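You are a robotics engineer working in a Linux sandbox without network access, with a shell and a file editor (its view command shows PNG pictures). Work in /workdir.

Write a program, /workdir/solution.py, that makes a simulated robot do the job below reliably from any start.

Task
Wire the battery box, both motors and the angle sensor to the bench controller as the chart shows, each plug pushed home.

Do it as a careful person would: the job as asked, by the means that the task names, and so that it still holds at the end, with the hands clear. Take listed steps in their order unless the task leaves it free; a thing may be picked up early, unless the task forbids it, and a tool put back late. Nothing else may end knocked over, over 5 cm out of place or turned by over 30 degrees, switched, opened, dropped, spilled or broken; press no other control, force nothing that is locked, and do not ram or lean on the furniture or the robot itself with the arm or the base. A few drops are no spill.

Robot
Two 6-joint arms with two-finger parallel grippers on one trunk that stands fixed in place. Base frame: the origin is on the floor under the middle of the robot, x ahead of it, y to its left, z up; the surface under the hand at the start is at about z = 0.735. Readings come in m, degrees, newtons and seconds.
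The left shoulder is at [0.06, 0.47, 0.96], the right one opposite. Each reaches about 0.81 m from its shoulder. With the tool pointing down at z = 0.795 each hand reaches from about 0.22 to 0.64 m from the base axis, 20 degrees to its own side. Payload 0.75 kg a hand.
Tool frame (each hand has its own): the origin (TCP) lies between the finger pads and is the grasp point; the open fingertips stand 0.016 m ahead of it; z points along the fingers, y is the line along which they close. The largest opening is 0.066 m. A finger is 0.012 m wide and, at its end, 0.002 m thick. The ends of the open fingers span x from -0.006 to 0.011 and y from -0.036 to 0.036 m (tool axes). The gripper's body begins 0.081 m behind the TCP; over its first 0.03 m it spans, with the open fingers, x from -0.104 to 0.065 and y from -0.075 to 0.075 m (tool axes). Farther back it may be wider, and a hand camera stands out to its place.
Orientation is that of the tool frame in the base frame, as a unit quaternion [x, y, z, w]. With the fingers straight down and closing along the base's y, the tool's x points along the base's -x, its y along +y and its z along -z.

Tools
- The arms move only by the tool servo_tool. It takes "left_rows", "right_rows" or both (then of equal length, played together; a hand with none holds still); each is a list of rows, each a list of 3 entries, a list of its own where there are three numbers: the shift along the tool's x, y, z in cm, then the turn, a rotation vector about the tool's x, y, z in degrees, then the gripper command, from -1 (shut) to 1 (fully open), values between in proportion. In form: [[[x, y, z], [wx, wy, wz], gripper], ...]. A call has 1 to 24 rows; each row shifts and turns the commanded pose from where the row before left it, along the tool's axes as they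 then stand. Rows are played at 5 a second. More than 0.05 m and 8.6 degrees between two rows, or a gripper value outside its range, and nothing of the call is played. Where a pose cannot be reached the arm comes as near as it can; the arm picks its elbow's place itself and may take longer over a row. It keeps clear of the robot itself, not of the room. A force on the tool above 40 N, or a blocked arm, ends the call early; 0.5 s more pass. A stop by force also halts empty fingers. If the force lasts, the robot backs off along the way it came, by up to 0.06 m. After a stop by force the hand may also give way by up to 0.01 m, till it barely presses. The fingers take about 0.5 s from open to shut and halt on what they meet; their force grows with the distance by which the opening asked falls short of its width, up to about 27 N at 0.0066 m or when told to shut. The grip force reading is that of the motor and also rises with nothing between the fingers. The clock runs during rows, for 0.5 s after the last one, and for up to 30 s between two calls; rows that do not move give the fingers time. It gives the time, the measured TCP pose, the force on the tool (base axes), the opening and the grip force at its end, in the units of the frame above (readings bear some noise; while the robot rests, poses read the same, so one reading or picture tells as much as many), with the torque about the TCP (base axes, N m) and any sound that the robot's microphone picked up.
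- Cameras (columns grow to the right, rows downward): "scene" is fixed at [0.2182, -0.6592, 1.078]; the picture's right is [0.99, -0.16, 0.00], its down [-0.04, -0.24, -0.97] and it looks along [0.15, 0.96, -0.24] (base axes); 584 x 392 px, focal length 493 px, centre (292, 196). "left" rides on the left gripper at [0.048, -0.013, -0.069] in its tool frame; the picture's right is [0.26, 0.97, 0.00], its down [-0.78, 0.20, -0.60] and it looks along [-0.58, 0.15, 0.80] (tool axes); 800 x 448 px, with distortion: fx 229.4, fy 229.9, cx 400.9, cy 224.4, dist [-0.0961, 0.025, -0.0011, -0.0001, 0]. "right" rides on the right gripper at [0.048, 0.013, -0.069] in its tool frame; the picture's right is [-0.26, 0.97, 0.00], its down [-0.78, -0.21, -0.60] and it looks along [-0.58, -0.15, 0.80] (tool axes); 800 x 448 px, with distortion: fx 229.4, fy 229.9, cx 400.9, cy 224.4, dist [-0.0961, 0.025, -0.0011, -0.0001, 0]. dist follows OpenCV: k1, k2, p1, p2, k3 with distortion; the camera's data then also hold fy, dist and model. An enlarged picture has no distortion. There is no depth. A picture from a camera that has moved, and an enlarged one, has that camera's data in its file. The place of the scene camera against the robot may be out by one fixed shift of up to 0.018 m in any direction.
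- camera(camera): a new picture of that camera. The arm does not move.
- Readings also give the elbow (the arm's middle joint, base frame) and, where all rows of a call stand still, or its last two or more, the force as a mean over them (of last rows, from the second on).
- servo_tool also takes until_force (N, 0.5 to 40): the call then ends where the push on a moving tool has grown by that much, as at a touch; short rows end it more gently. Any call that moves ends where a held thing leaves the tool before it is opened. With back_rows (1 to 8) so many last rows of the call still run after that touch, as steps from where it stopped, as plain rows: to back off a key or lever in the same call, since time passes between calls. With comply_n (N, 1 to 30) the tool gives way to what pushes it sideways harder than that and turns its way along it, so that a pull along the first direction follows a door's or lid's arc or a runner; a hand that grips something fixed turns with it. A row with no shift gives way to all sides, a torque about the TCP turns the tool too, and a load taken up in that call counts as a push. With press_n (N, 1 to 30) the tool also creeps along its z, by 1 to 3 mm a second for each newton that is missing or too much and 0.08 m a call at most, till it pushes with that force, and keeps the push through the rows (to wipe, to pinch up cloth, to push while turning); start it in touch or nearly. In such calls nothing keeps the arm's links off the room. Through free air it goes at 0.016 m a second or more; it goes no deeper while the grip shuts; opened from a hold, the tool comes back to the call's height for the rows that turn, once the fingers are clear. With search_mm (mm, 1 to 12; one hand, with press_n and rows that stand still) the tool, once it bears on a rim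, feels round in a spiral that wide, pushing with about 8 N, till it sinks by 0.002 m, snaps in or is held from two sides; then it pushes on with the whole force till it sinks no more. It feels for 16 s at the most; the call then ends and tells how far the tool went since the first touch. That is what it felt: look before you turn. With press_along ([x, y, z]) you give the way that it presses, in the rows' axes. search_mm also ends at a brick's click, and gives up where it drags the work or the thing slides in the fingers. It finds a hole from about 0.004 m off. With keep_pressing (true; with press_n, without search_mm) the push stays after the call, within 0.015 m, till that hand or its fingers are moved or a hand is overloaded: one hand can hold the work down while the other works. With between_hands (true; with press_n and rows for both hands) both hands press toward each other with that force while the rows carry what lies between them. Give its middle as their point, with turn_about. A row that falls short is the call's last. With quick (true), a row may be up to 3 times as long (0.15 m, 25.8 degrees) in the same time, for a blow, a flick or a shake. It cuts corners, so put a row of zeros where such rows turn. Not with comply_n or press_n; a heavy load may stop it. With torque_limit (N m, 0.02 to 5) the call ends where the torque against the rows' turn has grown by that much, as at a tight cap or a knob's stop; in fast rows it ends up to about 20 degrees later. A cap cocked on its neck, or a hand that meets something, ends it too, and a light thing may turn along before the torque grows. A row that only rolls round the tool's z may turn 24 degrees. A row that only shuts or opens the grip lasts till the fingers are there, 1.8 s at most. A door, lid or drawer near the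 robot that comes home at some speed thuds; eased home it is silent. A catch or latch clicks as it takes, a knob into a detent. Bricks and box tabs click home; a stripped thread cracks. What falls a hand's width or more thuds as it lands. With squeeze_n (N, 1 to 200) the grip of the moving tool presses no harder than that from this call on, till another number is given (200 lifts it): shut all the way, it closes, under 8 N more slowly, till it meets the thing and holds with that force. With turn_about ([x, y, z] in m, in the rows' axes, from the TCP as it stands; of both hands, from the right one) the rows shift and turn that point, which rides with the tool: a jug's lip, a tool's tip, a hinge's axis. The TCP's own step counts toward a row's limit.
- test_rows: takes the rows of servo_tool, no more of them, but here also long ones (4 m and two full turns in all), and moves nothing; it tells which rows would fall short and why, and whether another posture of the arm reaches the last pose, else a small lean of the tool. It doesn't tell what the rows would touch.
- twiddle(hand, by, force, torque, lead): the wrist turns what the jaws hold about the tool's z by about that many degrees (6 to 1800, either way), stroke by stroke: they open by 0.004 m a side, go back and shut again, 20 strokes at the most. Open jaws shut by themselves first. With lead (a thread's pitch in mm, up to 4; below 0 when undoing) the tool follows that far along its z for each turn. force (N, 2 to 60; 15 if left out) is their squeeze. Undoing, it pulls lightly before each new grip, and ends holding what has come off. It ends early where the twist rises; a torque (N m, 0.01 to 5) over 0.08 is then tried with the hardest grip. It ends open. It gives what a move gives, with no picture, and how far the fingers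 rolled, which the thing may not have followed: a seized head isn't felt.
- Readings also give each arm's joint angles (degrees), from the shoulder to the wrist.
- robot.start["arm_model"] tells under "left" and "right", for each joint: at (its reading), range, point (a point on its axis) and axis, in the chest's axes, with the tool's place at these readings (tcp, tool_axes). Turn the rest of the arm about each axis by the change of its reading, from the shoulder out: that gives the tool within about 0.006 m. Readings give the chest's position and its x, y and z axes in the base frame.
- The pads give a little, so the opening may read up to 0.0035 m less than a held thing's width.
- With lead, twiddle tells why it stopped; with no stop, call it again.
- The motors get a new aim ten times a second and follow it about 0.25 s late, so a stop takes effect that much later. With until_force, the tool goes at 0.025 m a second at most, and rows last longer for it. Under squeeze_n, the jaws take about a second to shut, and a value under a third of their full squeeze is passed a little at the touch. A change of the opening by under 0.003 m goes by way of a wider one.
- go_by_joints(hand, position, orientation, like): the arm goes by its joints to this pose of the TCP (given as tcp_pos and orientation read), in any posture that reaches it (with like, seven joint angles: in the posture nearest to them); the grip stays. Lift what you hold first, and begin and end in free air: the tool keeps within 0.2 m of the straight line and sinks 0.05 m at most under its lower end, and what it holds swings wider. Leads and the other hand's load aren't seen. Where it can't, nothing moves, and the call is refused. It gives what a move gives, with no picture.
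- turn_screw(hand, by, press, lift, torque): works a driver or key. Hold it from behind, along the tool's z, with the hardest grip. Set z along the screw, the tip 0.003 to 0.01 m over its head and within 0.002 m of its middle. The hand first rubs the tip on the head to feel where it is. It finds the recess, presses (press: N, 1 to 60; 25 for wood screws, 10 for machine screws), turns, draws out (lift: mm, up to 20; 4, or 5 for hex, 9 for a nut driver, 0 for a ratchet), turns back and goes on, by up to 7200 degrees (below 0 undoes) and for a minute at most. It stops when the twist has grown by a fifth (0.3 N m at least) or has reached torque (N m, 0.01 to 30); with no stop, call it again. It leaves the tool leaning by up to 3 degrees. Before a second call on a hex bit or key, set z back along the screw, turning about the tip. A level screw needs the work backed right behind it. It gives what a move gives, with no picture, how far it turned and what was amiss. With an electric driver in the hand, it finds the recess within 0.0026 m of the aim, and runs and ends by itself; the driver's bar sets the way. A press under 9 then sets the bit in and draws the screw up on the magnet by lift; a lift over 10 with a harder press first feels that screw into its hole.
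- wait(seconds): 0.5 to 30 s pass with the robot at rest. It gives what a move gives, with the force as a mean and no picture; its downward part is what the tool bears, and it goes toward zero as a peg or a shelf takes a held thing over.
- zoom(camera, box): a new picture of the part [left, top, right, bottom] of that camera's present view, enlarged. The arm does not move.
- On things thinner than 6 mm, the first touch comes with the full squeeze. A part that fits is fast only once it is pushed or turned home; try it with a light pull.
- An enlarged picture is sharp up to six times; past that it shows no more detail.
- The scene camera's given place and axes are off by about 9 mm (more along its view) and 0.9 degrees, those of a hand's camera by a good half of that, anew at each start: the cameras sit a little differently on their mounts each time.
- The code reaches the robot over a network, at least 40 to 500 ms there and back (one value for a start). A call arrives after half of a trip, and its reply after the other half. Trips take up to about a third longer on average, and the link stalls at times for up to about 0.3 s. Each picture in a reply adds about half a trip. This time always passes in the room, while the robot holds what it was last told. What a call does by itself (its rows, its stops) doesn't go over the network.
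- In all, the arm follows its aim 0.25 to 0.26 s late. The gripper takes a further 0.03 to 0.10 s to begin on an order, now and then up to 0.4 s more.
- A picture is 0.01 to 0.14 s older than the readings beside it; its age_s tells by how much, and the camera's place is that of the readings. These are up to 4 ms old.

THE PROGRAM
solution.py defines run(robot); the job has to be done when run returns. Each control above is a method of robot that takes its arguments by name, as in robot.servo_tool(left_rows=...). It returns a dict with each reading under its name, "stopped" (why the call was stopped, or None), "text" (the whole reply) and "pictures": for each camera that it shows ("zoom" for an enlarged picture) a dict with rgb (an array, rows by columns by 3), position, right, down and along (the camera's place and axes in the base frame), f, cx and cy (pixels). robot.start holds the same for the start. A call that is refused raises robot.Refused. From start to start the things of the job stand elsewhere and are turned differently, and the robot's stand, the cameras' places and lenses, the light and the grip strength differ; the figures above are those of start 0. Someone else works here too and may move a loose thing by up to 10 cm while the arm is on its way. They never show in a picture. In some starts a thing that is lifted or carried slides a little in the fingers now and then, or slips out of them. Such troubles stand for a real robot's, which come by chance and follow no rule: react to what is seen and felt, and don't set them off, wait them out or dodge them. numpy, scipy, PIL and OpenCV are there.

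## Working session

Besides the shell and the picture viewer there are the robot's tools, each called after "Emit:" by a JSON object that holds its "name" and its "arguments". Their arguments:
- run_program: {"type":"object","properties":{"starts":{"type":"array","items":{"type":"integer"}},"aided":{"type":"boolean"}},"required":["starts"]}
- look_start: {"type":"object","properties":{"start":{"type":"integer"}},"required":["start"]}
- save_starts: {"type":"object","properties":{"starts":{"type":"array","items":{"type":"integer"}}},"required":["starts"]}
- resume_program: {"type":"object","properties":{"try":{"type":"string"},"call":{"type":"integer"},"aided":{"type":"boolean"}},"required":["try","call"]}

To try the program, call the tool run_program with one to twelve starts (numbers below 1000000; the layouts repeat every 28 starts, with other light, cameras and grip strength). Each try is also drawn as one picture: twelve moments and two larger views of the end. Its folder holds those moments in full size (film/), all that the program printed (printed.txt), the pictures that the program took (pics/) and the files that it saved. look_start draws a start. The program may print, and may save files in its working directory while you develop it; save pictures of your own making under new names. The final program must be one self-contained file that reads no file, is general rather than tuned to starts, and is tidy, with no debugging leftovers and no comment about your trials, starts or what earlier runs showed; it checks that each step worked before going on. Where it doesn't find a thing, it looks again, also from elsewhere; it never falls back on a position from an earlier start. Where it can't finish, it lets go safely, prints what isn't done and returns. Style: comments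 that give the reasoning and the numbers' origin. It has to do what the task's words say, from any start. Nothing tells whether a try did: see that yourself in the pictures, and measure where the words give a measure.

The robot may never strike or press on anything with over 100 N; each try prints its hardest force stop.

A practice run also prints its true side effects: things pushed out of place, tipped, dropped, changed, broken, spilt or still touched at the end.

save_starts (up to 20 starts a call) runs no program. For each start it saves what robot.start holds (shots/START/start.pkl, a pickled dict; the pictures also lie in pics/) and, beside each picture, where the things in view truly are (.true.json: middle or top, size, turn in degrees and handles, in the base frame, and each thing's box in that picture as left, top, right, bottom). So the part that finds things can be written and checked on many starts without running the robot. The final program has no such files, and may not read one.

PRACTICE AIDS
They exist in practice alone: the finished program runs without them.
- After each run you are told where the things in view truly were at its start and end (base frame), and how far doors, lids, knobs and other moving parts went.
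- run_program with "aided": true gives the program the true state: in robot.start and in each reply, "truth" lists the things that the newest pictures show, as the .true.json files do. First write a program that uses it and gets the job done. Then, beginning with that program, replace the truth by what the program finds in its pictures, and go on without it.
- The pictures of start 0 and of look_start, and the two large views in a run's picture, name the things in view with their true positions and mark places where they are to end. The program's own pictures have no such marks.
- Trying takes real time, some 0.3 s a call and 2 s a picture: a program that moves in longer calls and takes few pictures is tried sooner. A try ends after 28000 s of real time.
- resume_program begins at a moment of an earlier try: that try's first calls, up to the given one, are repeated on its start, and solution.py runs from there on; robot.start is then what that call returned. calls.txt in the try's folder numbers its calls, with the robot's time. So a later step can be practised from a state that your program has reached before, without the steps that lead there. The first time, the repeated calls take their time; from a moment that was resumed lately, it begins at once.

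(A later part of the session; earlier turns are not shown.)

```bash
cd /workdir; cat dev/p6_job.py
```

```text
# ---------------------------------------------------------------- the job

# A plug lies level on the table and goes level into its socket, so the tool's tilt is chosen once for both.
# Under 8 degrees the fingers would meet the device's front; over 40 the camera would meet the leads.
TILTS = np.arange(8, 41, 4) * DEG
ENOUGH_EASE = 6
PICK_OPENING = 0.030  # 7 mm on each side of the plug
RELEASE_OPENING = 0.025  # clears a neighbour 34 mm away
HELD_WIDTH = (0.0138, 0.0159)  # a plug is 16 mm wide, and the pads give by about 1 mm unless a cable is pinched too

# Places to look from: x, y to the arm's side, height over the table, tilt, turn toward the middle. From the first,
# the camera sees its whole half of the table past the fingertips, and the other arm is free to work.
LOOKOUTS = [(0.22, 0.22, 0.36, 22, 15), (0.3, 0.2, 0.3, 14, 10), (0.25, 0.3, 0.3, 14, 15), (0.34, 0.17, 0.34, 8, 0)]

# The map of the table: cells of 4 mm over all that a lead can reach. One picture does not show a cable's height;
# one that hangs from a socket may be anywhere up to 30 mm, so the map has a layer for each of three heights.
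CELLS = np.stack(np.meshgrid(np.arange(0.19, 0.58, 0.004), np.arange(-0.62, 0.66, 0.004), TABLE), -1).reshape(-1, 3)
LAYERS = np.array([4, 17, 29]) * MM


def grasp_pose(tilt):
    """The tool's pose in a plug's frame. The fingertips stay 5 mm over the table, so as not to pinch a cable."""
    R = leaning(tilt)
    tip = np.array([-7 + tilt / DEG / 10, 0, -2]) * MM
    return pose(R, tip - R @ finger_corner(0, 0, 0, True, False))


def between_fingers(T):
    """A plug's pose in the tool's frame once the fingers have centred it and turned it flat to their pads."""
    return pose(rot([0, np.arctan2(-T[2, 0], T[0, 0]), 0]), T[:3, 3] * [1, 0, 1])


def on_table(T):
    return flat((*T[:2, 3], TABLE + BODY[2]), heading_of(T))


def unrolled(T):
    """A plug's pose without its roll, which shutting fingers will take out."""
    return pose(rot([0, 0, heading_of(T)]) @ rot([0, -np.arcsin(T[2, 0]), 0]), T[:3, 3])


def other_colours(colour):
    return [other for other in WIRING if other != colour]


def distance(A, B):
    return np.linalg.norm(A[:3, 3] - B[:3, 3])


@dataclasses.dataclass
class Plan:
    ease: float
    arm: Arm
    tilt: float


class Job:
    def __init__(self, robot):
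        self.arms = [Arm(robot, 'right'), Arm(robot, 'left')]
        self.row = None
        self.sightings = []  # of the row: arm, joint readings, the row's pose in the tool's frame
        self.home = set()  # sockets that have their plug
        self.flush = set()  # sockets whose plug has been seen to be home since a lead was last handled
        self.held = {}  # for an arm that holds a plug, its pose in the tool's frame
        self.plugs = {}  # for each colour, the poses of the loose plugs from right to left
        self.cables = {}  # for each colour and layer, the cells of the map that the lead takes up
        self.crossings = set()  # pairs of leads, the first of which passes under the second
        self.tries = []  # socket and plug's pose of each try to connect them

    # ---- getting one's bearings

    def go_to_lookout(self, arm, number=0):
        x, y, height, tilt, turn = LOOKOUTS[number % len(LOOKOUTS)]
        T = pose(rot([0, 0, -arm.outward * turn * DEG]) @ leaning(tilt * DEG), (x, arm.outward * y, TABLE + height))
        if distance(arm.T, T) > 0.025:
            if arm.T[2, 3] < TABLE + 0.12:
                arm.travel(shift(-0.03 * (arm.T[0, 3] > 0.3), 0, 0.05) @ arm.T)
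            arm.opening = OPEN
            arm.travel(T)

    def find_mount(self, arm):
        """The camera sits some millimetres off its given place: find it from the dark fingers over the light table."""
        for x, y in ((0.25, 0.2), (0.22, 0.26), (0.3, 0.15), (0.2, 0.16)):
            arm.travel(pose(leaning(0), (x, arm.outward * y, TABLE + 0.2)))
            edges = finger_outline(arm.width)
            picture = arm.look(np.r_[edges[:, :3], corners(shift(z=0.016), [0.02, 0.04, 0])], fingers=())
            fit = locate(picture, lambda eye: edges, Guess(IDENTITY, spread(4, 0.3), IDENTITY), tries=48)
            if fit.share > 0.8:
                arm.mount = inv(fit.T) @ arm.mount
                return
        raise Trouble(f'the {arm.side} camera does not make out the fingers')

    def find_row(self, arm):
        """Find the devices, from where they were seen before or from the purple sensor at their end."""
        for number in range(len(LOOKOUTS)):
            self.go_to_lookout(arm, number)
            picture = arm.look(corners(inv(arm.T) @ shift(0.52, arm.outward * 0.15, TABLE), [0.1, 0.33, 0.03]))
            guesses = [] if self.row is None else [self.row]
            for x, y, _ in thick_spots(picture, 'purple', arm.T, TABLE + 0.035, 8 * MM)[:3]:
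                guesses.append(shift(x - 0.015, y - SOCKETS['angle sensor'] * MM, TABLE))
            for guess in guesses:
                fit = fit_row(picture, inv(arm.T) @ guess, spread(12, 3.5), tries=72)
                if fit.count > 150 and fit.share > 0.75:
                    self.learn(arm, fit.T)
                    return
        raise Trouble(f'the {arm.side} camera does not find the devices')

    def learn(self, arm, seen):
        """Fit the row's place on the table and the offsets of all joints to every sighting so far."""
        self.sightings.append((arm, arm.reading, seen))
        start = arm.T @ seen if self.row is None else self.row

        def unpack(x):
            return flat((x[0], x[1], TABLE), x[2]), dict(zip(self.arms, x[3:].reshape(2, 6)))

        def misses(x):
            # Play in the joints leaves about 2 mm and 0.6 degrees that no offset explains.
            row, offsets = unpack(x)
            seen = [gap(a.kinematics(q + offsets[a])[0], row @ inv(T)) / spread(2, 0.6) for a, q, T in self.sightings]
            return np.concatenate(seen + [x[3:] / (1.5 * DEG)])

        x = least_squares(misses, np.r_[start[:2, 3], heading_of(start), np.zeros(12)], loss='soft_l1').x
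        self.row, offsets = unpack(x)
        for a in self.arms:
            a.offsets = offsets[a]

    def seat(self, socket):
        return self.row @ seat_pose(socket)

    def open_sockets(self, colour):
        return sorted(set(WIRING[colour]) - self.home, key=SOCKETS.get)

    def room(self, T):
        """How far a pose lies before the devices' fronts."""
        return -apply(inv(self.row), T[:3, 3])[0]

    def across(self, T):
        """How far a pose lies to the left of the controller's middle."""
        return apply(inv(self.row), T[:3, 3])[1]

    def within_lead(self, T, socket):
        """Whether the plug for a socket can be taken to a pose without pulling at its other end. A lead is 0.42 m long."""
        return partner(socket) not in self.home or distance(T, self.seat(partner(socket))) < 0.3

    # ---- finding the leads

    def spots(self, picture, colour, tool, height=TABLE + BODY[2]):
        """Where a picture shows something as thick as a plug before the devices, if it lies at that height."""
        seats = [corners(inv(tool) @ self.seat(socket), BODY + 6 * MM) for socket in WIRING[colour]]
        spots = thick_spots(picture.without(picture.paint(seats)), colour, tool, height, 4.5 * MM)
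        # Other parts, some of them red, lie from half a metre to the left of the controller on.
        return [spot for spot in spots if (np.abs(apply(inv(self.row), spot)[:2] + [0.18, 0]) < [0.22, 0.5]).all()]

    def plug_near(self, picture, colour, tool, place, reach, least_share=0.6):
        """The pose of the plug that a picture shows near a place, or None."""
        for spot in sorted(self.spots(picture, colour, tool, place[2]), key=lambda spot: np.linalg.norm(spot - place))[:2]:
            if np.linalg.norm(spot - place) < reach:
                fit = find_plug(picture, colour, tool, spot)
                if fit.share > least_share and fit.count > 75 * least_share:
                    return tool @ fit.T
        return None

    def overview(self, arm, lookout):
        """A picture of the arm's half of the table, and the tool's pose, which the devices tell more truly than the joints."""
        self.go_to_lookout(arm, lookout)
        far = arm.outward * (self.row[1, 3] + arm.outward * 0.44)
        picture = arm.look(corners(inv(arm.T) @ shift(0.4, arm.outward * (far - 0.03) / 2, TABLE), [0.16, (far + 0.03) / 2, 0]))
        for sigma, tries in ((spread(6, 1.5), 32), (spread(12, 3), 72)):
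            fit = fit_row(picture, inv(arm.T) @ self.row, sigma, tries=tries)
            if fit.count > 80 and fit.share > 0.8:
                return arm, picture, self.row @ inv(fit.T)
        return arm, picture, arm.T

    def vacant(self, socket, views):
        """Whether the overviews show that a socket has lost its plug."""
        top = apply(self.seat(socket), np.array([(x, y, 7) for x in range(-10, 11, 4) for y in (-4, 0, 4)]) * MM)
        shares = [picture.shows(COLOUR_OF[socket], apply(inv(tool), top)).mean() for _, picture, tool in views
                  if picture.sees(picture.project(apply(inv(tool), top))).all()]
        return max(shares, default=1) < 0.3

    def survey(self, lookout):
        """Map the leads and find their loose plugs. From the further lookouts a poorer likeness will do."""
        views = [self.overview(arm, lookout) for arm in self.arms]
        self.crossings = set().union(*(picture.crossings() for _, picture, _ in views))
        self.home -= {socket for socket in self.home if self.vacant(socket, views)}
        for colour in WIRING:
            self.cables[colour] = np.zeros((len(LAYERS), len(CELLS)), bool)
            for arm, picture, tool in views:
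                for layer, height in zip(self.cables[colour], LAYERS if self.home & set(WIRING[colour]) else LAYERS[:1]):
                    layer |= picture.shows(colour, apply(inv(tool) @ shift(z=height), CELLS)) & (CELLS[:, 1] * arm.outward > -0.02)
            plugs = []
            spots = [(spot, arm, tool) for arm, picture, tool in views for spot in self.spots(picture, colour, tool)[:4]]
            for spot, arm, tool in sorted(spots, key=lambda s: s[0][1] * s[1].outward < 0):
                if len(plugs) < len(self.open_sockets(colour)) and all(np.linalg.norm(spot - plug[:3, 3]) > 0.022 for plug in plugs):
                    picture = arm.look(corners(inv(tool) @ shift(*spot), [0.035, 0.035, 0.01]))
                    plug = self.plug_near(picture, colour, tool, spot, 0.02, 0.6 if lookout < 2 else 0.4)
                    if plug is not None and all(distance(plug, other) > 0.014 for other in plugs):
                        plugs.append(plug)
            self.plugs[colour] = sorted(plugs, key=lambda plug: plug[1, 3])
        for arm in self.arms:
            self.go_to_lookout(arm)

    def clutter(self, place, half, colours):
        """The share of a patch of table that these leads take up."""
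        patch = (np.abs(apply(inv(on_table(place)), CELLS)[:, :2]) < half).all(1)
        return sum(self.cables[colour][:, patch].any(0).sum() for colour in colours) / max(1, patch.sum())

    def cable_path(self, colour, plug):
        """Poses along a plug's cable, 10 mm apart and heading toward the plug. Under other leads it is taken to run straight."""
        cells, path = CELLS[self.cables[colour][0]], [on_table(plug) @ shift(-0.02)]
        for _ in range(10):
            x, y, _ = apply(inv(path[-1]), cells).T
            behind = (np.abs(np.hypot(x, y) - 0.016) < 0.006) & (np.abs(y) < -0.8 * x)
            turn = np.arctan2(-y[behind].mean(), -x[behind].mean()) if behind.any() else 0
            path.append(path[-1] @ flat((0, 0, 0), turn) @ shift(-0.01))
        return path

    # ---- choosing plug, hand and tilt

    def tries_at(self, plug, colour):
        return sum(COLOUR_OF[socket] == colour and distance(plug, place) < 0.02 for socket, place in self.tries)

    def clearance(self, T, opening):
        """The distance from the fingers to the devices' fronts."""
        points = apply(inv(self.row) @ T, finger_points(opening))
        return -np.max(points[:, 0], where=points[:, 2] < 0.058, initial=-1)

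    def ease(self, arm, plug, tilt):
        """How easily a hand holds a plug at that pose, and lifts it from there, with its fingers clear of the devices."""
        T = unrolled(plug) @ grasp_pose(tilt)
        if self.clearance(T, RELEASE_OPENING) < 1.5 * MM:
            return -90
        return min(arm.ease(T), arm.ease(shift(-0.015, 0, 0.05) @ T))

    def plan(self, *places):
        """The best hand and tilt to hold a plug at each of these poses; a moderate tilt sees the most."""
        best, best_value = Plan(-90, self.arms[0], TILTS[0]), -np.inf
        for tilt, arm in itertools.product(sorted(TILTS, key=lambda tilt: abs(tilt - 20 * DEG)), self.arms):
            ease, cost = np.inf, 0.25 * abs(tilt / DEG - 20)
            for place in places:
                if min(ease, 20) - cost > best_value:
                    ease = min(ease, self.ease(arm, place, tilt))
            if min(ease, 20) - cost > best_value:
                best, best_value = Plan(ease, arm, tilt), min(ease, 20) - cost
        return best

    def spare(self, plugs, socket):
        """By how much the ease of taking a plug from any of these poses straight to its socket exceeds what will do."""
        seat = self.seat(socket)
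        return min(self.plan(seat, plug).ease for plug in plugs) - min(ENOUGH_EASE, self.plan(seat).ease - 1)

    def free_place(self, plug, socket, suits):
        """A bare place nearby for a plug. Suits tells how well a place does otherwise: not at all at 0, fully at 10."""
        # The bent cable turns a plug away from its other end by 30 degrees or so: it is laid down that way.
        heading = 30 * DEG * outward(socket)
        places = [flat((x, y, TABLE + BODY[2]), heading) for x in np.arange(self.row[0, 3] - 0.075, 0.26, -0.025)
                  for y in plug[1, 3] + np.arange(-0.3, 0.31, 0.02)]
        places = [place for place in places if self.within_lead(place, socket)]
        costs = [60 * self.clutter(place, [0.035, 0.025], other_colours(COLOUR_OF[socket])) + 30 * distance(plug, place) for place in places]
        best, best_value = None, -np.inf
        for cost, place in sorted(zip(costs, places), key=lambda pair: pair[0]):
            if 10 - cost < best_value:
                break
            value = min(suits(place), 10)
            if value > 0 and value - cost > best_value:
                best, best_value = place, value - cost
        if best is None:
            raise Trouble(f'there is no place to lay the {COLOUR_OF[socket]} plug down')
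        return best

    # ---- handling a plug

    def hover(self, arm, colour, plug, tilt):
        """Bring the open hand over a plug. Gives the plug's pose as seen from there, and whether a lead lies across it."""
        grasp = unrolled(plug) @ grasp_pose(tilt)
        arm.opening = PICK_OPENING
< truncated lines 277-364 >
...gth < 0.12 else 0

        end = self.free_place(plug, socket, suits) @ shift(-length)
        spot = self.grip_cable(arm, colour, spot, grasp)
        # The fingertips pass 35 mm over the table, above the cables that hang from the sockets.
        arm.move(shift(z=0.03) @ spot @ grasp, shift(z=0.03) @ end @ grasp, end @ grasp, stride=0.012)
        self.let_go(arm)

    def sight(self, arm, socket, row, sigma, half, tolerance):
        """Fit both the held plug, which may have slid, and the socket before it. Gives the row in the tool's frame."""
        colour, seen, held = COLOUR_OF[socket], inv(arm.T) @ row, self.held[arm]
        near, plug = np.sign(arm.mount[1, 3]), None
        # Where the fingers hide too much near the socket, the devices farther along the row help to fix its place.
        for half in (half, 0.18):
            picture = arm.look(np.r_[corners(seen @ socket_pose(socket), [0, half, 0.025]), corners(held, BODY)], fingers=[near])
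            plug = plug or fit_plug(picture, colour, held, spread(np.array([2, 0.4, 2]), np.array([0.8, 4, 0.8])))
            if plug.count < 35:
                raise Trouble(f'the {colour} plug is not seen in the fingers')
            self.held[arm] = plug.T
            nose = NOSE[colour] / 2
            picture = picture.without(picture.paint([corners(plug.T, BODY), corners(plug.T @ shift(BODY[0] + nose), [nose, 0.006, 0.004])]))
            fit = fit_row(picture.without_fingers(arm.width, [-near]), seen, sigma, socket)
            if fit.share > 0.6 and fit.count > 40 and doubt(picture, fit, socket_pose(socket)[:3, 3])[1:].max() < tolerance:
                return fit.T
        return None

    def insert(self, arm, socket):
        row, colour = self.row, COLOUR_OF[socket]
        nose = NOSE[colour]

        def tool(depth, y=0.0, z=0.0):
            """The tool's pose that puts the tip of the plug's nose at that place in the socket's frame."""
            return row @ seat_pose(socket) @ shift(depth - nose, y, z) @ inv(self.held[arm])

        def tip():
            return apply(inv(row @ socket_pose(socket)) @ arm.T @ self.held[arm], [BODY[0] + nose, 0, 0])

        # The camera sits to one side and sees the socket through the gap between the fingers only from that side.
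        aside = np.clip(arm.mount[1, 3], -0.018, 0.018)
        arm.travel(tool(-0.045, 0.8 * aside, 0.035), stride=0.025)
        for y, z in ((0.8 * aside, 0.004), (1.3 * aside, -0.004), (0.3 * aside, 0.012)):
            arm.move(tool(-0.035, y, z), stride=0.015)
            seen = self.sight(arm, socket, row, spread(6, 2.5), 0.12, MM)
            if seen is not None:
                break
        else:
            raise Trouble(f'socket {socket} is not seen')
        self.learn(arm, seen)
        row = arm.T @ seen

        # The nose's chamfer finds the socket from 2.5 mm off. Height is the least sure, so further tries vary it.
        lifts, face = itertools.cycle(np.array([0, 0, 1.5, -1.5]) * MM), None
        for number in range(7):
            if arm.ease(tool(nose)) < -8 or self.clearance(self.row @ inv(row) @ tool(nose), 2 * BODY[1]) < 0:
                raise Trouble(f'the {colour} plug has slid too far in the fingers')
            stand = (-0.013, 0.4 * aside, -0.002)
            arm.settle(tool(*stand), 2 * MM, 2)
            seen = self.sight(arm, socket, row, spread(2, 1), 0.05, (0.6 + 0.3 * number) * MM if face is None else np.inf)
            if seen is None:
                continue
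            row = arm.T @ seen
            forward, middle = row[:3, 0], (row @ socket_pose(socket))[:3, 3]
            if face is not None:
                # A picture tells the socket's direction well and its distance poorly; that is known from the touch.
                ray = middle - apply(arm.T, arm.mount[:3, 3])
                row = shift(*(ray * ((face - middle) @ forward) / (ray @ forward))) @ row
            if (np.abs(gap(arm.T, tool(*stand))) > spread(6, 5)).any():
                continue
            lift = next(lifts)
            for depth in np.array([-11, -8, -5, -2]) * MM:
                arm.press(tool(depth, z=lift), tool(depth + 2 * MM, z=lift), 0 * forward, rows=1)
            if np.linalg.norm(tip()[1:] - [0, lift]) < 2 * MM or tip()[0] < -4 * MM:
                for depth, force in ((3 * MM, 2), (6 * MM, 4), (7 * MM, 5)):
                    if tip()[0] < 4 * MM:
                        arm.press(tool(depth, z=lift), tool(depth + 2 * MM, z=lift), force * forward)
                if tip()[0] < 3 * MM:
                    face = apply(row @ socket_pose(socket), tip())
                elif self.push_home(arm, socket, tool(nose), forward):
                    return
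            arm.move(tool(min(0, tip()[0]) - 0.008, *tip()[1:]), stride=0.005)
        raise Trouble(f'the {colour} plug does not go into socket {socket}')

    def push_home(self, arm, socket, T, forward, forces=(5, 8, 11, 14, 17)):
        """Push ever harder till the plug snaps in, at about 8 N, try it with a light pull, and let go if it holds."""
        self.home.add(socket)
        beyond = shift(*(2 * MM * forward)) @ T
        snapped = any('snap' in arm.press(T, beyond, force * forward) for force in forces)
        arm.press(T, beyond, 8 * forward)
        depth = (arm.T[:3, 3] - T[:3, 3]) @ forward
        T = shift(*(depth * forward)) @ T
        arm.press(T, T, -4 * forward)
        arm.press(T, T, 1e-3 * forward)
        if (snapped or depth > -2.5 * MM) and (arm.T[:3, 3] - T[:3, 3]) @ forward > -2 * MM:
            self.let_go(arm)
            return True
        self.home.remove(socket)
        return False

    def retire(self, arm):
        """Let go safely of whatever is held and go back up to the lookout."""
        for _ in range(4):
            try:
                plug = arm.T @ self.held[arm] if arm in self.held and arm.width > BODY[1] else None
                if plug is not None and all(distance(plug, self.seat(socket)) > 0.015 for socket in self.home):
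                    arm.move(shift(min(0, self.room(plug) - 0.1)) @ arm.T, stride=0.01)
                    self.lay_down(arm, on_table(arm.T @ self.held[arm]))
                elif arm.opening == 0 or arm.T[2, 3] < TABLE + 0.06:
                    self.let_go(arm)
                self.go_to_lookout(arm)
                return
            except Trouble as trouble:
                print(f'While drawing back, {trouble}.')
                self.held.pop(arm, None)

    # ---- checking the work

    def seated_plug(self, arm, socket, tilt):
        """Look closely at a socket. Gives the poses of the row and of the plug in the socket, or None."""
        grasp = self.seat(socket) @ grasp_pose(tilt)
        for x, y in ((-0.005, 0), (-0.025, 0.012)):
            arm.travel(shift(x, y, 0.045) @ grasp)
            picture = arm.look(corners(inv(arm.T) @ self.seat(socket), [0.03, 0.09, 0.03]))
            row = fit_row(picture, inv(arm.T) @ self.row, spread(6, 2.5))
            play = spread(np.array([4, 0.4, 0.4]), np.array([2, 3, 3]))
            plug = fit_plug(picture, COLOUR_OF[socket], row.T @ seat_pose(socket), play, pivot=BODY[0])
            if min(row.share, plug.share) > 0.6 and min(row.count, plug.count) > 45:
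                return arm.T @ row.T, arm.T @ plug.T
        return None

    def check(self, socket):
        """See whether a socket has its plug, and push that again if a cable has levered it out or askew."""
        plan = self.plan(self.seat(socket))
        arm, grasp = plan.arm, grasp_pose(plan.tilt)
        for other in self.arms:
            if other is not arm:
                self.go_to_lookout(other)
        if distance(arm.T, self.seat(socket)) > 0.25:
            arm.travel(shift(-0.02, 0, 0.09) @ self.seat(socket) @ grasp)
        for pushes in range(3):
            seen = self.seated_plug(arm, socket, plan.tilt)
            if seen is None:
                self.home.discard(socket)
                return
            self.home.add(socket)
            row, plug = seen
            # The fits are good to half a millimetre and three degrees; a plug just pushed has more benefit of that doubt.
            depth, *_, turn = gap(IDENTITY, inv(row @ socket_pose(socket)) @ plug @ shift(BODY[0]))
            if -depth < (0.8 + 0.4 * pushes) * MM and abs(turn) < (4.5 + 2 * pushes) * DEG:
                self.flush.add(socket)
                return
            if pushes < 2:
                arm.set_opening(RELEASE_OPENING)
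                self.grip(arm, COLOUR_OF[socket], plug, grasp)
                if not self.push_home(arm, socket, row @ seat_pose(socket) @ inv(self.held[arm]), row[:3, 0], (5, 8, 11, 14)):
                    raise Trouble(f'the plug does not stay in socket {socket}')
                arm.set_opening(OPEN)

    # ---- the whole

    def relay_place(self, plug, socket, aside):
        """Where to lay down a plug that is to go aside to that place along the row, or else that no hand can take
        to its socket in one grip."""
        above = [upper for lower, upper in self.crossings if lower == COLOUR_OF[socket]]

        def suits(place):
            if aside is not None and abs(self.across(place) - aside) > 0.011:
                return 0
            ease = self.plan(place, plug).ease
            if ease <= 0:
                return 0
            onward = ENOUGH_EASE + self.spare([place @ flat((0, 0, 0), turn) for turn in (-15 * DEG, 15 * DEG)], socket)
            if aside is None:
                return min(ease, onward)
            x, y, _ = place[:3, 3] - plug[:3, 3]
            way = flat((place[:3, 3] + plug[:3, 3]) / 2, np.arctan2(y, x))
            return np.clip(min(ease, max(4, onward)), 1, 10) / (1 + 20 * self.clutter(way, [np.hypot(x, y) / 2, 0.004], above))

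        return self.free_place(plug, socket, suits)

    def place_beside(self, arm, socket, tilt):
        """Where to lay down a plug that has come up with another cable between the fingers. That springs back when the
        plug is set down beside it; taken farther, or away from the devices, it would pull on its own plugs."""
        plug = on_table(arm.T @ self.held[arm])

        def suits(place):
            near = 0.035 < distance(plug, place) < 0.075 and self.room(place) < max(0.11, self.room(plug))
            return self.ease(arm, place, tilt) if near else 0

        return self.free_place(plug, socket, suits)

    def connect(self, plug, socket, aside):
        """Put a plug into its socket, or else bring it where that can be done next. Tries at one place take turns in method."""
        colour, turn = COLOUR_OF[socket], self.tries_at(plug, COLOUR_OF[socket]) % 3
        self.tries.append((socket, plug))
        self.flush.clear()
        if turn == 2 or self.plan(plug).ease <= 0:
            self.tug(plug, socket)
            return
        place = self.relay_place(plug, socket, aside) if aside is not None or self.spare([plug], socket) < 0 else None
        plan = self.plan(self.seat(socket) if place is None else place, plug)
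        seen, covered = self.hover(plan.arm, colour, plug, plan.tilt)
        if covered and turn == 0:
            self.go_to_lookout(plan.arm)
            self.tug(seen, socket)
            return
        self.grip(plan.arm, colour, seen, grasp_pose(plan.tilt))
        if not self.lift(plan.arm, colour):
            place = self.place_beside(plan.arm, socket, plan.tilt)
        if place is None:
            self.insert(plan.arm, socket)
        else:
            self.lay_down(plan.arm, place)

    def next_move(self):
        """The plug that is best taken next, its socket, and its place along the row if it is only to be laid aside."""
        plugs = {}
        for colour, seen in self.plugs.items():
            # The left end of a lead goes to the left socket; a single plug goes to the nearer one.
            sockets = self.open_sockets(colour)
            plugs.update(zip(sorted(sockets, key=lambda socket: distance(seen[0], self.seat(socket))) if len(seen) == 1 else sockets, seen))
        ends = {socket: (0 if socket in self.home else 200, SOCKETS[socket]) for socket in COLOUR_OF}
        ends.update({socket: (max(1, self.room(plug) / MM), self.across(plug) / MM) for socket, plug in plugs.items()})
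        leads = Leads(tuple(ends.items()), frozenset(self.crossings))

        @functools.cache
        def hindrance(socket):
            # A lead with a plug unseen waits, as its ends cannot be told apart; so does a plug that has given trouble.
            colour, plug = COLOUR_OF[socket], plugs[socket]
            unseen = len(self.open_sockets(colour)) - len(self.plugs[colour])
            return (min(0.7, 5 * self.clutter(plug, [0.016, 0.014], other_colours(colour))) + 0.1 * (self.spare([plug], socket) < 0)
                    + min(0.9, 0.9 * unseen + 0.4 * self.tries_at(plug, colour)))

        def cost(move):
            socket, (depth, _) = move
            return leads.trouble(move) + hindrance(socket) + (0.6 if depth else 0.02) * sum(socket == tried for tried, _ in self.tries)

        move = min((move for move in leads.moves(True) if move[0] in plugs), key=cost, default=None)
        if move is None:
            return None
        socket, (depth, y) = move
        return plugs[socket], socket, y * MM if depth else None

    def wire(self):
        """Connect one plug a round; when no loose one is left, look at each socket. Ends when rounds bring nothing more."""
        for arm in sorted(self.arms, key=lambda arm: -arm.outward * arm.T[1, 3]):
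            self.find_mount(arm)
        for arm in self.arms:
            self.find_row(arm)
        lookout, most, patience = 0, 0, 12
        while len(self.flush) < len(COLOUR_OF) and patience:
            try:
                option = None
                if len(self.home) < len(COLOUR_OF):
                    self.survey(lookout)
                    option = self.next_move()
                if option is None:
                    for socket in sorted(set(COLOUR_OF) - self.flush, key=SOCKETS.get):
                        self.check(socket)
                    lookout += 1
                else:
                    self.connect(*option)
                    lookout = 0
            except Trouble as trouble:
                print(f'Trying again: {trouble}.')
                lookout += 1
            for arm in self.arms:
                self.retire(arm)
            most, patience = (len(self.home), 12) if len(self.home) > most else (most, patience - 1)


def run(robot):
    job = Job(robot)
    try:
        job.wire()
    except Trouble as trouble:
        print(f'Giving up: {trouble}.')
    for socket, colour in COLOUR_OF.items():
        if socket not in job.flush:
            state = 'is in, but was not seen to be home' if socket in job.home else 'is not in'
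            print(f'Not done: the {colour} plug for socket {socket} {state}.')
    if len(job.flush) == len(COLOUR_OF):
        print('All eight plugs are home.')
```

```bash
cd /workdir; sed -n 270,370p dev/p6_job.py
```

```text
    # ---- handling a plug

    def hover(self, arm, colour, plug, tilt):
        """Bring the open hand over a plug. Gives the plug's pose as seen from there, and whether a lead lies across it."""
        grasp = unrolled(plug) @ grasp_pose(tilt)
        arm.opening = PICK_OPENING
        arm.travel(shift(-0.02, 0, 0.09) @ grasp, shift(z=0.045) @ grasp)
        picture = arm.look(corners(inv(arm.T) @ shift(*plug[:3, 3]), [0.035, 0.035, 0.01]))
        fit = fit_plug(picture, colour, inv(arm.T) @ plug, spread(5, 4))
        seen = arm.T @ fit.T if fit.share > 0.85 and fit.count > 60 else self.plug_near(picture, colour, arm.T, plug[:3, 3], 0.035)
        if seen is None or abs(gap(plug, seen)[5]) > 25 * DEG:
            raise Trouble(f'the {colour} plug does not lie where it was seen')
        return seen, picture.covered(colour, inv(arm.T) @ seen) > 0.1

    def grip(self, arm, colour, plug, grasp):
        """Lower the open fingers around a plug, take a last look, and shut them."""
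        arm.settle(shift(z=0.02) @ unrolled(plug) @ grasp, 2.5 * MM, 3)
        arm.settle(shift(z=0.003) @ unrolled(plug) @ grasp, 2 * MM, 2)
        seen = inv(arm.T) @ plug
        picture = arm.look(corners(seen, [0.028, 0.014, 0.01]))
        fit = fit_plug(picture, colour, seen, spread(1.5, 1.5))
        if fit.share < 0.7:
            # The fingers may have pushed it, or the cable that it rested on.
            fit = max(fit, fit_plug(picture, colour, seen, spread(3, 7)), key=lambda fit: fit.score)
        if fit.share < 0.5 or fit.count < 35 or abs(fit.T[1, 3]) > (arm.width - 2 * BODY[1]) / 2 + 2 * MM:
            raise Trouble(f'the {colour} plug is not seen between the fingers')
        plug = unrolled(arm.T @ fit.T)
        arm.settle(plug @ grasp, 1.3 * MM, 3)
        held = between_fingers(inv(arm.T) @ plug)
        arm.set_opening(0)
        if not HELD_WIDTH[0] < arm.width < HELD_WIDTH[1]:
            raise Trouble(f'the fingers shut to {arm.width / MM:.1f} mm, which is not the width of the {colour} plug')
        self.held[arm] = held

    def lift(self, arm, colour):
        """Lift the held plug off the table. Tells whether it has come up alone."""
        plug = arm.T @ self.held[arm]
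        # Lifted from under a seated plug it would lever that out, so there it is first drawn back over the table.
        if self.room(plug) < 0.1 and any(abs(self.seat(socket)[1, 3] - plug[1, 3]) < 0.04 for socket in self.home):
            arm.move(shift(self.room(plug) - 0.1, 0, 0.004) @ arm.T, stride=0.012)
        arm.move(shift(-0.015, 0, 0.05) @ arm.T, stride=0.02)
        return arm.look(corners(self.held[arm], BODY + 10 * MM)).covered(colour, self.held[arm]) < 0.1

    def lay_down(self, arm, place):
        T = place @ inv(self.held[arm])
        arm.travel(shift(z=0.045) @ T, stride=0.025)
        arm.move(shift(z=0.012) @ T, stride=0.015)
        arm.move(T, stride=0.008)
        self.let_go(arm)

    def let_go(self, arm):
        self.held.pop(arm, None)
        arm.set_opening(max(RELEASE_OPENING, arm.width + 5 * MM))
        arm.move(shift(z=0.02) @ arm.T @ shift(z=-0.03), stride=0.015)

    def grip_cable(self, arm, colour, spot, grasp):
        """Take hold of a cable that lies near a spot. Gives the spot where it was found."""
        arm.opening = RELEASE_OPENING
        arm.travel(shift(z=0.09) @ spot @ grasp, shift(z=0.035) @ spot @ grasp)
        patch = np.stack(np.meshgrid(np.arange(-14, 7), np.arange(-30, 31), -4.5), -1).reshape(-1, 3) * MM
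        points = apply(inv(arm.T) @ spot, patch)
        cable = patch[arm.look(points).shows(colour, points)]
        if len(cable) < 40:
            raise Trouble(f'the {colour} cable does not lie where it was seen')
        cable = cable[np.abs(cable[:, 1] - min(cable[:, 1], key=abs)) < 0.016]
        slope, offset = np.polyfit(cable[:, 0], cable[:, 1], 1)
        spot = spot @ flat((0, offset, 0), np.clip(slope, -0.5, 0.5))
        arm.settle(shift(z=0.012) @ spot @ grasp, 2.5 * MM, 3)
        # The cable is under 5 mm thick, so the tips go down to the table, and lower if they find nothing and bear no load.
        for depth in (5 * MM, 9 * MM):
            arm.set_opening(RELEASE_OPENING)
            arm.move(shift(z=-depth) @ spot @ grasp, stride=0.008)
            arm.set_opening(0)
            if arm.width > MM or arm.force[2] > 6:
                break
        if arm.width > 6.5 * MM:
            raise Trouble(f'the fingers shut to {arm.width / MM:.1f} mm, which is not the width of the {colour} cable')
        return spot

    def tug(self, plug, socket):
        """Draw a plug that the fingers cannot get at into the open by its cable."""
        colour = COLOUR_OF[socket]
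        options = [(distance(plug, spot), spot, self.plan(spot)) for spot in self.cable_path(colour, plug)[2:]
                   if self.room(spot) > 0.04 and self.clutter(spot, [0.008, 0.008], [colour]) > 0.15]
        options = [option for option in options if option[2].ease > 0]
        if not options:
            raise Trouble(f'the {colour} cable cannot be got at')
        length, spot, plan = min(options, key=lambda o: o[0] + self.clutter(o[1], [0.014, 0.022], other_colours(colour)))
        arm, grasp = plan.arm, grasp_pose(plan.tilt)

        def suits(place):
            # A cable can only pull: the hand has to end farther from where the plug lies than it began.
            end = place @ shift(-length)
            return self.ease(arm, end, plan.tilt) if 0.035 < distance(plug, end) - length < 0.12 else 0

        end = self.free_place(plug, socket, suits) @ shift(-length)
        spot = self.grip_cable(arm, colour, spot, grasp)
        # The fingertips pass 35 mm over the table, above the cables that hang from the sockets.
        arm.move(shift(z=0.03) @ spot @ grasp, shift(z=0.03) @ end @ grasp, end @ grasp, stride=0.012)
        self.let_go(arm)
```

```bash
cd /workdir; cat dev/p3_vision.py
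```

```text
# ---------------------------------------------------------------- fitting outlines to pictures

def camera_pose(data):
    axes = Rotation.from_matrix(np.c_[data['right'], data['down'], data['along']]).as_matrix()
    return pose(axes, data['position'])


class Picture:
    """A hand camera's picture. Mount is the camera's pose on the tool; all points are in the tool's frame."""

    def __init__(self, data, mount):
        self.rgb = cv2.GaussianBlur(data['rgb'].astype(np.float32), (0, 0), 0.8)
        self.hsv = np.moveaxis(cv2.cvtColor(self.rgb / 255, cv2.COLOR_RGB2HSV), 2, 0)
        self.size = np.array(self.rgb.shape[1::-1])
        self.f = np.array([data['f'], data.get('fy', data['f'])])
        self.centre = np.array([data['cx'], data['cy']]) - 0.5
        self.dist = data.get('dist')
        self.mount = mount
        self.hidden = np.zeros(self.rgb.shape[:2], np.uint8)
        self.wood = self.mask('wood')

    def project(self, points):
        seen = apply(inv(self.mount), points)
        x = seen[..., :2] / np.maximum(seen[..., 2:], 0.005)
        if self.dist is not None:
            k1, k2, p1, p2, k3 = self.dist
            r2 = np.minimum((x ** 2).sum(-1, keepdims=True), 6.0)
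            x = x * (1 + k1 * r2 + k2 * r2 ** 2 + k3 * r2 ** 3 + 2 * (x @ [p2, p1])[..., None]) + r2 * [p2, p1]
        return x * self.f + self.centre

    def ray(self, pixel):
        x = (np.asarray(pixel, float) - self.centre) / self.f
        if self.dist is not None:
            x = cv2.undistortPoints(x.reshape(1, 1, 2), np.eye(3), np.array(self.dist))[0, 0]
        return self.mount[:3, :3] @ np.r_[x, 1]

    def sees(self, pixels, margin=4):
        cells = np.round(pixels).astype(int)
        inside = ((cells >= margin) & (cells < self.size - margin)).all(-1)
        cells = np.clip(cells, 0, self.size - 1)
        return inside & (self.hidden[cells[..., 1], cells[..., 0]] == 0)

    def paint(self, bodies):
        """A mask of convex bodies, each given by its corners."""
        mask = np.zeros_like(self.hidden)
        for points in bodies:
            cv2.fillConvexPoly(mask, cv2.convexHull(np.round(self.project(np.array(points)) * 4).astype(np.int32)), 1, shift=2)
        return mask

    def without(self, mask, margin=3):
        """The same picture with the mask's pixels left out of all fits."""
        other = copy.copy(self)
        other.hidden = self.hidden | cv2.dilate(mask.astype(np.uint8), np.ones((2 * margin + 1,) * 2))
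        return other

    def without_fingers(self, width, sides):
        return self.without(self.paint([finger_section(side, width, a[0]) + finger_section(side, width, b[0])
                                        for side in sides for a, b in zip(FINGER, FINGER[1:])]))

    def mask(self, colour):
        hue, saturation, value = self.hsv
        middle, half, least, most = HUES[colour]
        alike = (np.abs((hue - middle + 180) % 360 - 180) < half) & (least < saturation) & (saturation <= most)
        return (alike & (value > 0.14)).astype(np.float32)

    def shows(self, colour, points):
        """Which of these points lie, give or take a pixel, on that colour."""
        mask = cv2.dilate(cv2.morphologyEx(self.mask(colour), cv2.MORPH_OPEN, np.ones((2, 2))), np.ones((3, 3)))
        pixels = self.project(points)
        return self.sees(pixels) & (lookup(mask, pixels[None])[0] > 0.5)

    def covered(self, colour, T):
        """The share of a plug's top, where the fingers go, that other leads hide."""
        top = (self.paint([corners(T @ shift(2 * MM, 0, BODY[2]), np.array([9, 7, 0]) * MM)]) > 0) & (self.hidden == 0)
        return self.leads(but=colour)[top].sum() / max(1, top.sum())

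    def crossings(self):
        """The pairs of leads (lower, upper) where one lies between two pieces of the other."""
        masks, pairs = {}, set()
        for colour in WIRING:
            _, labels, sizes, _ = cv2.connectedComponentsWithStats(cv2.morphologyEx(self.mask(colour), cv2.MORPH_OPEN, np.ones((2, 2))).astype(np.uint8))
            masks[colour] = ((sizes[labels, cv2.CC_STAT_AREA] > 60) & (labels > 0)).astype(np.uint8)
        for lower, upper in itertools.permutations(WIRING, 2):
            bridge = cv2.dilate(masks[upper], np.ones((9, 9))) & cv2.dilate(masks[lower], np.ones((41, 41)))
            apart, joined = (len(np.unique(cv2.connectedComponents(masks[lower] | more)[1][masks[lower] > 0])) for more in (0, bridge))
            if joined < apart:
                pairs.add((lower, upper))
        return pairs

    def leads(self, but=None):
        """A mask of the leads, without specks."""
        masks = [cv2.morphologyEx(self.mask(colour), cv2.MORPH_OPEN, np.ones((3, 3))) for colour in WIRING if colour != but]
        return np.max(masks, axis=0)


@dataclasses.dataclass
class Guess:
    T: np.ndarray  # where a thing is expected in the tool's frame
    sigma: np.ndarray  # how far that may be out, along and about the axes of the pivot
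    pivot: np.ndarray

    def varied(self, x):
        return self.pivot @ nudge(x) @ inv(self.pivot) @ self.T

    def variation(self, T):
        return gap(np.eye(4), inv(self.pivot) @ T @ inv(self.T) @ self.pivot)


@dataclasses.dataclass
class Fit:
    T: np.ndarray  # the thing's pose in the tool's frame
    edges: np.ndarray  # the outline's points that were in view
    good: np.ndarray  # which of them lie on an edge of the picture
    score: float = -np.inf

    @property
    def count(self):
        return self.good.sum()

    @property
    def share(self):
        return self.count / max(1, len(self.good))


def lookup(image, pixels):
    pixels = np.asarray(pixels, np.float32)
    return cv2.remap(image, pixels[..., 0], pixels[..., 1], cv2.INTER_LINEAR, borderMode=cv2.BORDER_REPLICATE)


def in_picture(picture, T, edges):
    """The pixels of an outline at pose T, and its outward normals there."""
    points = apply(T, edges[:, :3])
    pixels = picture.project(points)
    along, outward = (picture.project(points + 1e-4 * edges[:, k:k + 3] @ T[:3, :3].T) - pixels for k in (3, 6))
    normals = unit(along)[:, ::-1] * [1, -1]
    return pixels, normals * np.where((outward * normals).sum(1) < 0, -1, 1)[:, None]


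def find_edges(picture, pixels, normals, kind, reach, mask):
    """How far along each normal the likeliest edge lies. With a mask, only the rim of that colour counts."""
    steps = np.arange(-reach - 3, reach + 3.01, 0.25)
    lines = pixels[:, None] + normals[:, None] * steps[:, None]
    slope = 4 * gaussian_filter1d(lookup(picture.rgb, lines), 2, axis=1, order=1)
    strength = np.where((kind == DARK)[:, None], np.maximum(slope.mean(2), 0), np.sqrt((slope ** 2).mean(2)))
    if mask is not None:
        # A sheeny face can only be told from the table, if that lies beyond it.
        sheen = (kind == SHEEN)[:, None] & (lookup(picture.wood, (pixels + 30 * normals)[:, None]) > 0.5)
        inside = np.where(sheen, 1 - lookup(picture.wood, lines), lookup(mask, lines))
        strength = strength * (np.roll(inside, 12, 1) - np.roll(inside, -12, 1) > 0.5)
    # A slope of 1.2 grey levels a pixel lies just above the cameras' grain.
    peak = (strength >= np.roll(strength, 1, 1)) & (strength > np.roll(strength, -1, 1)) & (strength > 1.2)
    value = peak * (np.abs(steps) <= reach) * np.sqrt(strength) * np.exp(-0.5 * (steps / (0.6 * reach)) ** 2) * picture.sees(lines)
    return steps[value.argmax(1)], value.max(1) > 0


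def solve(picture, edges, targets, normals, weight, T, guess, tolerance):
    """From T on, the pose near guess that lays the outline on the targets; far targets count less and less."""
    x, sigma = guess.variation(T), guess.sigma

    def misses(x):
        return ((picture.project(apply(guess.varied(x), edges[:, :3])) - targets) * normals).sum(1)

    for _ in range(5):
        miss = misses(x)
        J = np.array([(misses(x + 1e-6 * e) - miss) / 1e-6 for e in np.eye(6)]).T
        weighted = J.T * weight / (1 + (miss / tolerance) ** 2)
        x = x - np.linalg.solve(weighted @ J + np.diag(sigma ** -2.0), weighted @ miss + x / sigma ** 2)
    return guess.varied(x)


def refine(picture, outline, T, guess, mask=None, reaches=(10, 6, 3, 2)):
    """Draw an outline onto the nearby edges, searching over ever fewer pixels."""
    for reach in reaches:
        edges = outline(apply(inv(T), picture.mount[:3, 3]))
        pixels, normals = in_picture(picture, T, edges)
        seen = picture.sees(pixels)
        edges, pixels, normals = edges[seen], pixels[seen], normals[seen]
        if len(edges) < 8:
            return Fit(guess.T, edges, np.zeros(len(edges), bool))
        distance, found = find_edges(picture, pixels, normals, edges[:, 9], reach, mask)
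        targets = pixels + normals * distance[:, None]
        T = solve(picture, edges, targets, normals, found / reach, T, guess, reach / 3)
    good = found & (np.abs(((picture.project(apply(T, edges[:, :3])) - targets) * normals).sum(1)) < 1.2)
    surprise = ((guess.variation(T) / guess.sigma) ** 2).sum()
    return Fit(T, edges, good, good.sum() - 0.3 * len(good) - 0.5 * surprise)


def edge_directions(picture, mask, shrink):
    """A shrunk picture of the edges' directions, as cosine and sine of the double angle."""
    small = cv2.resize(picture.rgb if mask is None else 100 * mask, None, fx=1 / shrink, fy=1 / shrink, interpolation=cv2.INTER_AREA)
    gx, gy = (np.atleast_3d(cv2.Sobel(small, cv2.CV_32F, dx, 1 - dx) / 8) for dx in (1, 0))
    free = cv2.resize(cv2.dilate(picture.hidden, np.ones((9, 9))), small.shape[1::-1], interpolation=cv2.INTER_NEAREST) == 0
    field = np.dstack([(gx * gx - gy * gy).mean(2), (2 * gx * gy).mean(2)]) * (free / ((gx * gx + gy * gy).mean(2) + 9))[..., None]
    return cv2.GaussianBlur(field.astype(np.float32), (0, 0), 1.0)


def locate(picture, outline, guess, mask=None, tries=32):
    """Find a thing: views of it from the guess's range are slid over the shrunk picture, and the best are refined."""
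    fits = [refine(picture, outline, guess.T, guess, mask)]
    edges = outline(apply(inv(guess.T), picture.mount[:3, 3]))
    expected = in_picture(picture, guess.T, edges)[0]
    near = (np.abs(expected / picture.size - 0.5) < 0.65).all(1)
    if near.sum() < 8:
        return fits[0]
    edges, expected = edges[near], expected[near]
    # A shrunk pixel is not to be much over 3 mm, or the sockets' rims run together.
    distance = np.median(np.linalg.norm(apply(guess.T, edges[:, :3]) - picture.mount[:3, 3], axis=1))
    shrink = 4 if picture.f[0] * MM / distance > 1.2 else 2
    poses = [guess.T] + [guess.varied(guess.sigma * x) for x in np.random.default_rng(0).normal(size=(tries, 6))]
    views = [in_picture(picture, T, edges) for T in poses]
    slides = np.array([np.median(pixels - expected, 0) for pixels, _ in views])
    span = int(min(2.5 * slides.std(0).max(), 250) / shrink) + 2
    side = 2 * span + 1
    field = np.pad(edge_directions(picture, mask, shrink), ((side, side), (side, side), (0, 0)))
    matches = []
    for T, (pixels, normals), slide in zip(poses, views, slides):
        score = np.zeros((side, side), np.float32)
        for (u, v), (a, b) in zip(np.round((pixels - slide + 0.5) / shrink - 0.5).astype(int) + span + 1, normals):
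            if 0 <= u <= field.shape[1] - side and 0 <= v <= field.shape[0] - side:
                score += field[v:v + side, u:u + side] @ np.float32([a * a - b * b, 2 * a * b])
        v, u = np.unravel_index(score.argmax(), score.shape)
        matches.append((score.max(), T, pixels - slide + shrink * (np.array([u, v]) - span), normals))
    for _, T, targets, normals in sorted(matches, key=lambda match: -match[0])[:tries // 6]:
        T = solve(picture, edges, targets, normals, np.full(len(edges), 0.05), T, guess, 1000)
        fits.append(refine(picture, outline, T, guess, mask, (2.5 * shrink, 1.5 * shrink, 3, 2)))
    best = max(fits, key=lambda fit: fit.score)
    for reaches in ((24, 24, 16, 10, 6, 3, 2), (10, 10, 6, 3, 2), (4, 3, 2)):
        best = max(best, refine(picture, outline, best.T, guess, mask, reaches), key=lambda fit: fit.score)
    return best


def doubt(picture, fit, point):
    """How far a point of a fitted thing may be out along each of its axes, if each edge is good to a pixel."""
    edges = fit.edges[fit.good]
    pixels, normals = in_picture(picture, fit.T, edges)
    guess = Guess(fit.T, spread(10, 3), fit.T @ shift(*point))
    J = np.array([((picture.project(apply(guess.varied(1e-6 * e), edges[:, :3])) - pixels) * normals).sum(1) / 1e-6 for e in np.eye(6)])
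    return np.sqrt(np.diag(np.linalg.inv(J @ J.T + np.diag(guess.sigma ** -2.0)))[:3])


def thick_spots(picture, colour, tool, height, radius):
    """Where, on the level plane at that height, the colour is thicker than twice radius; the thickest first."""
    depth = cv2.distanceTransform(((picture.mask(colour) > 0) & (picture.hidden == 0)).astype(np.uint8), cv2.DIST_L2, 5)
    eye = apply(tool, picture.mount[:3, 3])
    spots = []
    for v, u in np.argwhere((depth >= 2) & (depth == cv2.dilate(depth, np.ones((5, 5))))):
        ray = tool[:3, :3] @ picture.ray((u, v))
        if ray[2] < -0.1:
            distance = (height - eye[2]) / ray[2]
            spots.append((depth[v, u] * distance / picture.f[0], eye + distance * ray))
    kept = []
    for thickness, place in sorted(spots, key=lambda spot: -spot[0]):
        if thickness > radius and all(np.linalg.norm(place - other) > 3 * radius + 8 * MM for other in kept):
            kept.append(place)
    return kept


def fit_plug(picture, colour, T, sigma, pivot=0.0):
    """Fit a plug that is expected at T, turned if at all about that point of its axis. Other leads may lie across it."""
    guess = Guess(T, sigma, T @ shift(pivot))
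    return locate(picture.without(picture.leads(but=colour), 2), plug_outline, guess, picture.mask(colour))


def fit_row(picture, T, sigma, chief=None, tries=32):
    """Fit the row of devices that is expected at T. Leads may stand before it."""
    return locate(picture.without(picture.leads()), lambda eye: row_outline(eye, chief), Guess(T, sigma, IDENTITY), tries=tries)


def find_plug(picture, colour, tool, spot):
    """Fit a plug that is seen at spot, whichever way it points."""
    mask = picture.mask(colour)
    free = (picture.hidden == 0) & (picture.leads(but=colour) == 0)
    tail = corners(shift(-22 * MM), np.array([9, 3, 3]) * MM)
    ahead = corners(shift(24 * MM), np.array([7, 6, 4]) * MM)
    rim = corners(np.eye(4), BODY + 4 * MM)

    def likeness(T):
        # The body and its cable have the colour; the nose and the table around do not.
        inner = picture.paint([corners(T, BODY), apply(T, tail)]) > 0
        outer = picture.paint([apply(T, ahead), apply(T, rim)]) > 0
        return ((2 * mask[inner & free] - 1).sum() - mask[outer & free & ~inner].sum()) / max(1, inner.sum())

    def likeliest(place):
        return max((inv(tool) @ flat(place, heading * DEG) @ shift(x * MM) for heading in range(0, 360, 15) for x in (-5, 0, 5)), key=likeness)

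    level = spread(np.array([4, 4, 3]), np.array([3, 3, 7]))
    fits = [fit_plug(picture, colour, likeliest(spot), level)]
    if fits[0].share < 0.9:
        # With its cable hidden, a plug looks much the same from both ends. It may also rest askew on another lead;
        # so free a fit finds more edges by chance, and has to be clearly better.
        fits.append(fit_plug(picture, colour, fits[0].T @ flat((0, 0, 0), np.pi), level))
        ray = apply(tool, picture.mount[:3, 3]) - spot
        raised = [fit_plug(picture, colour, likeliest(spot + ray * height / ray[2]), spread(6, 9)) for height in (5 * MM, 20 * MM)]
        fits += [dataclasses.replace(fit, score=fit.score - 12) for fit in raised if fit.share > 0.8]
    return max(fits, key=lambda fit: fit.score + 3 * (tool @ fit.T)[0, 0])  # most plugs point toward the devices
```

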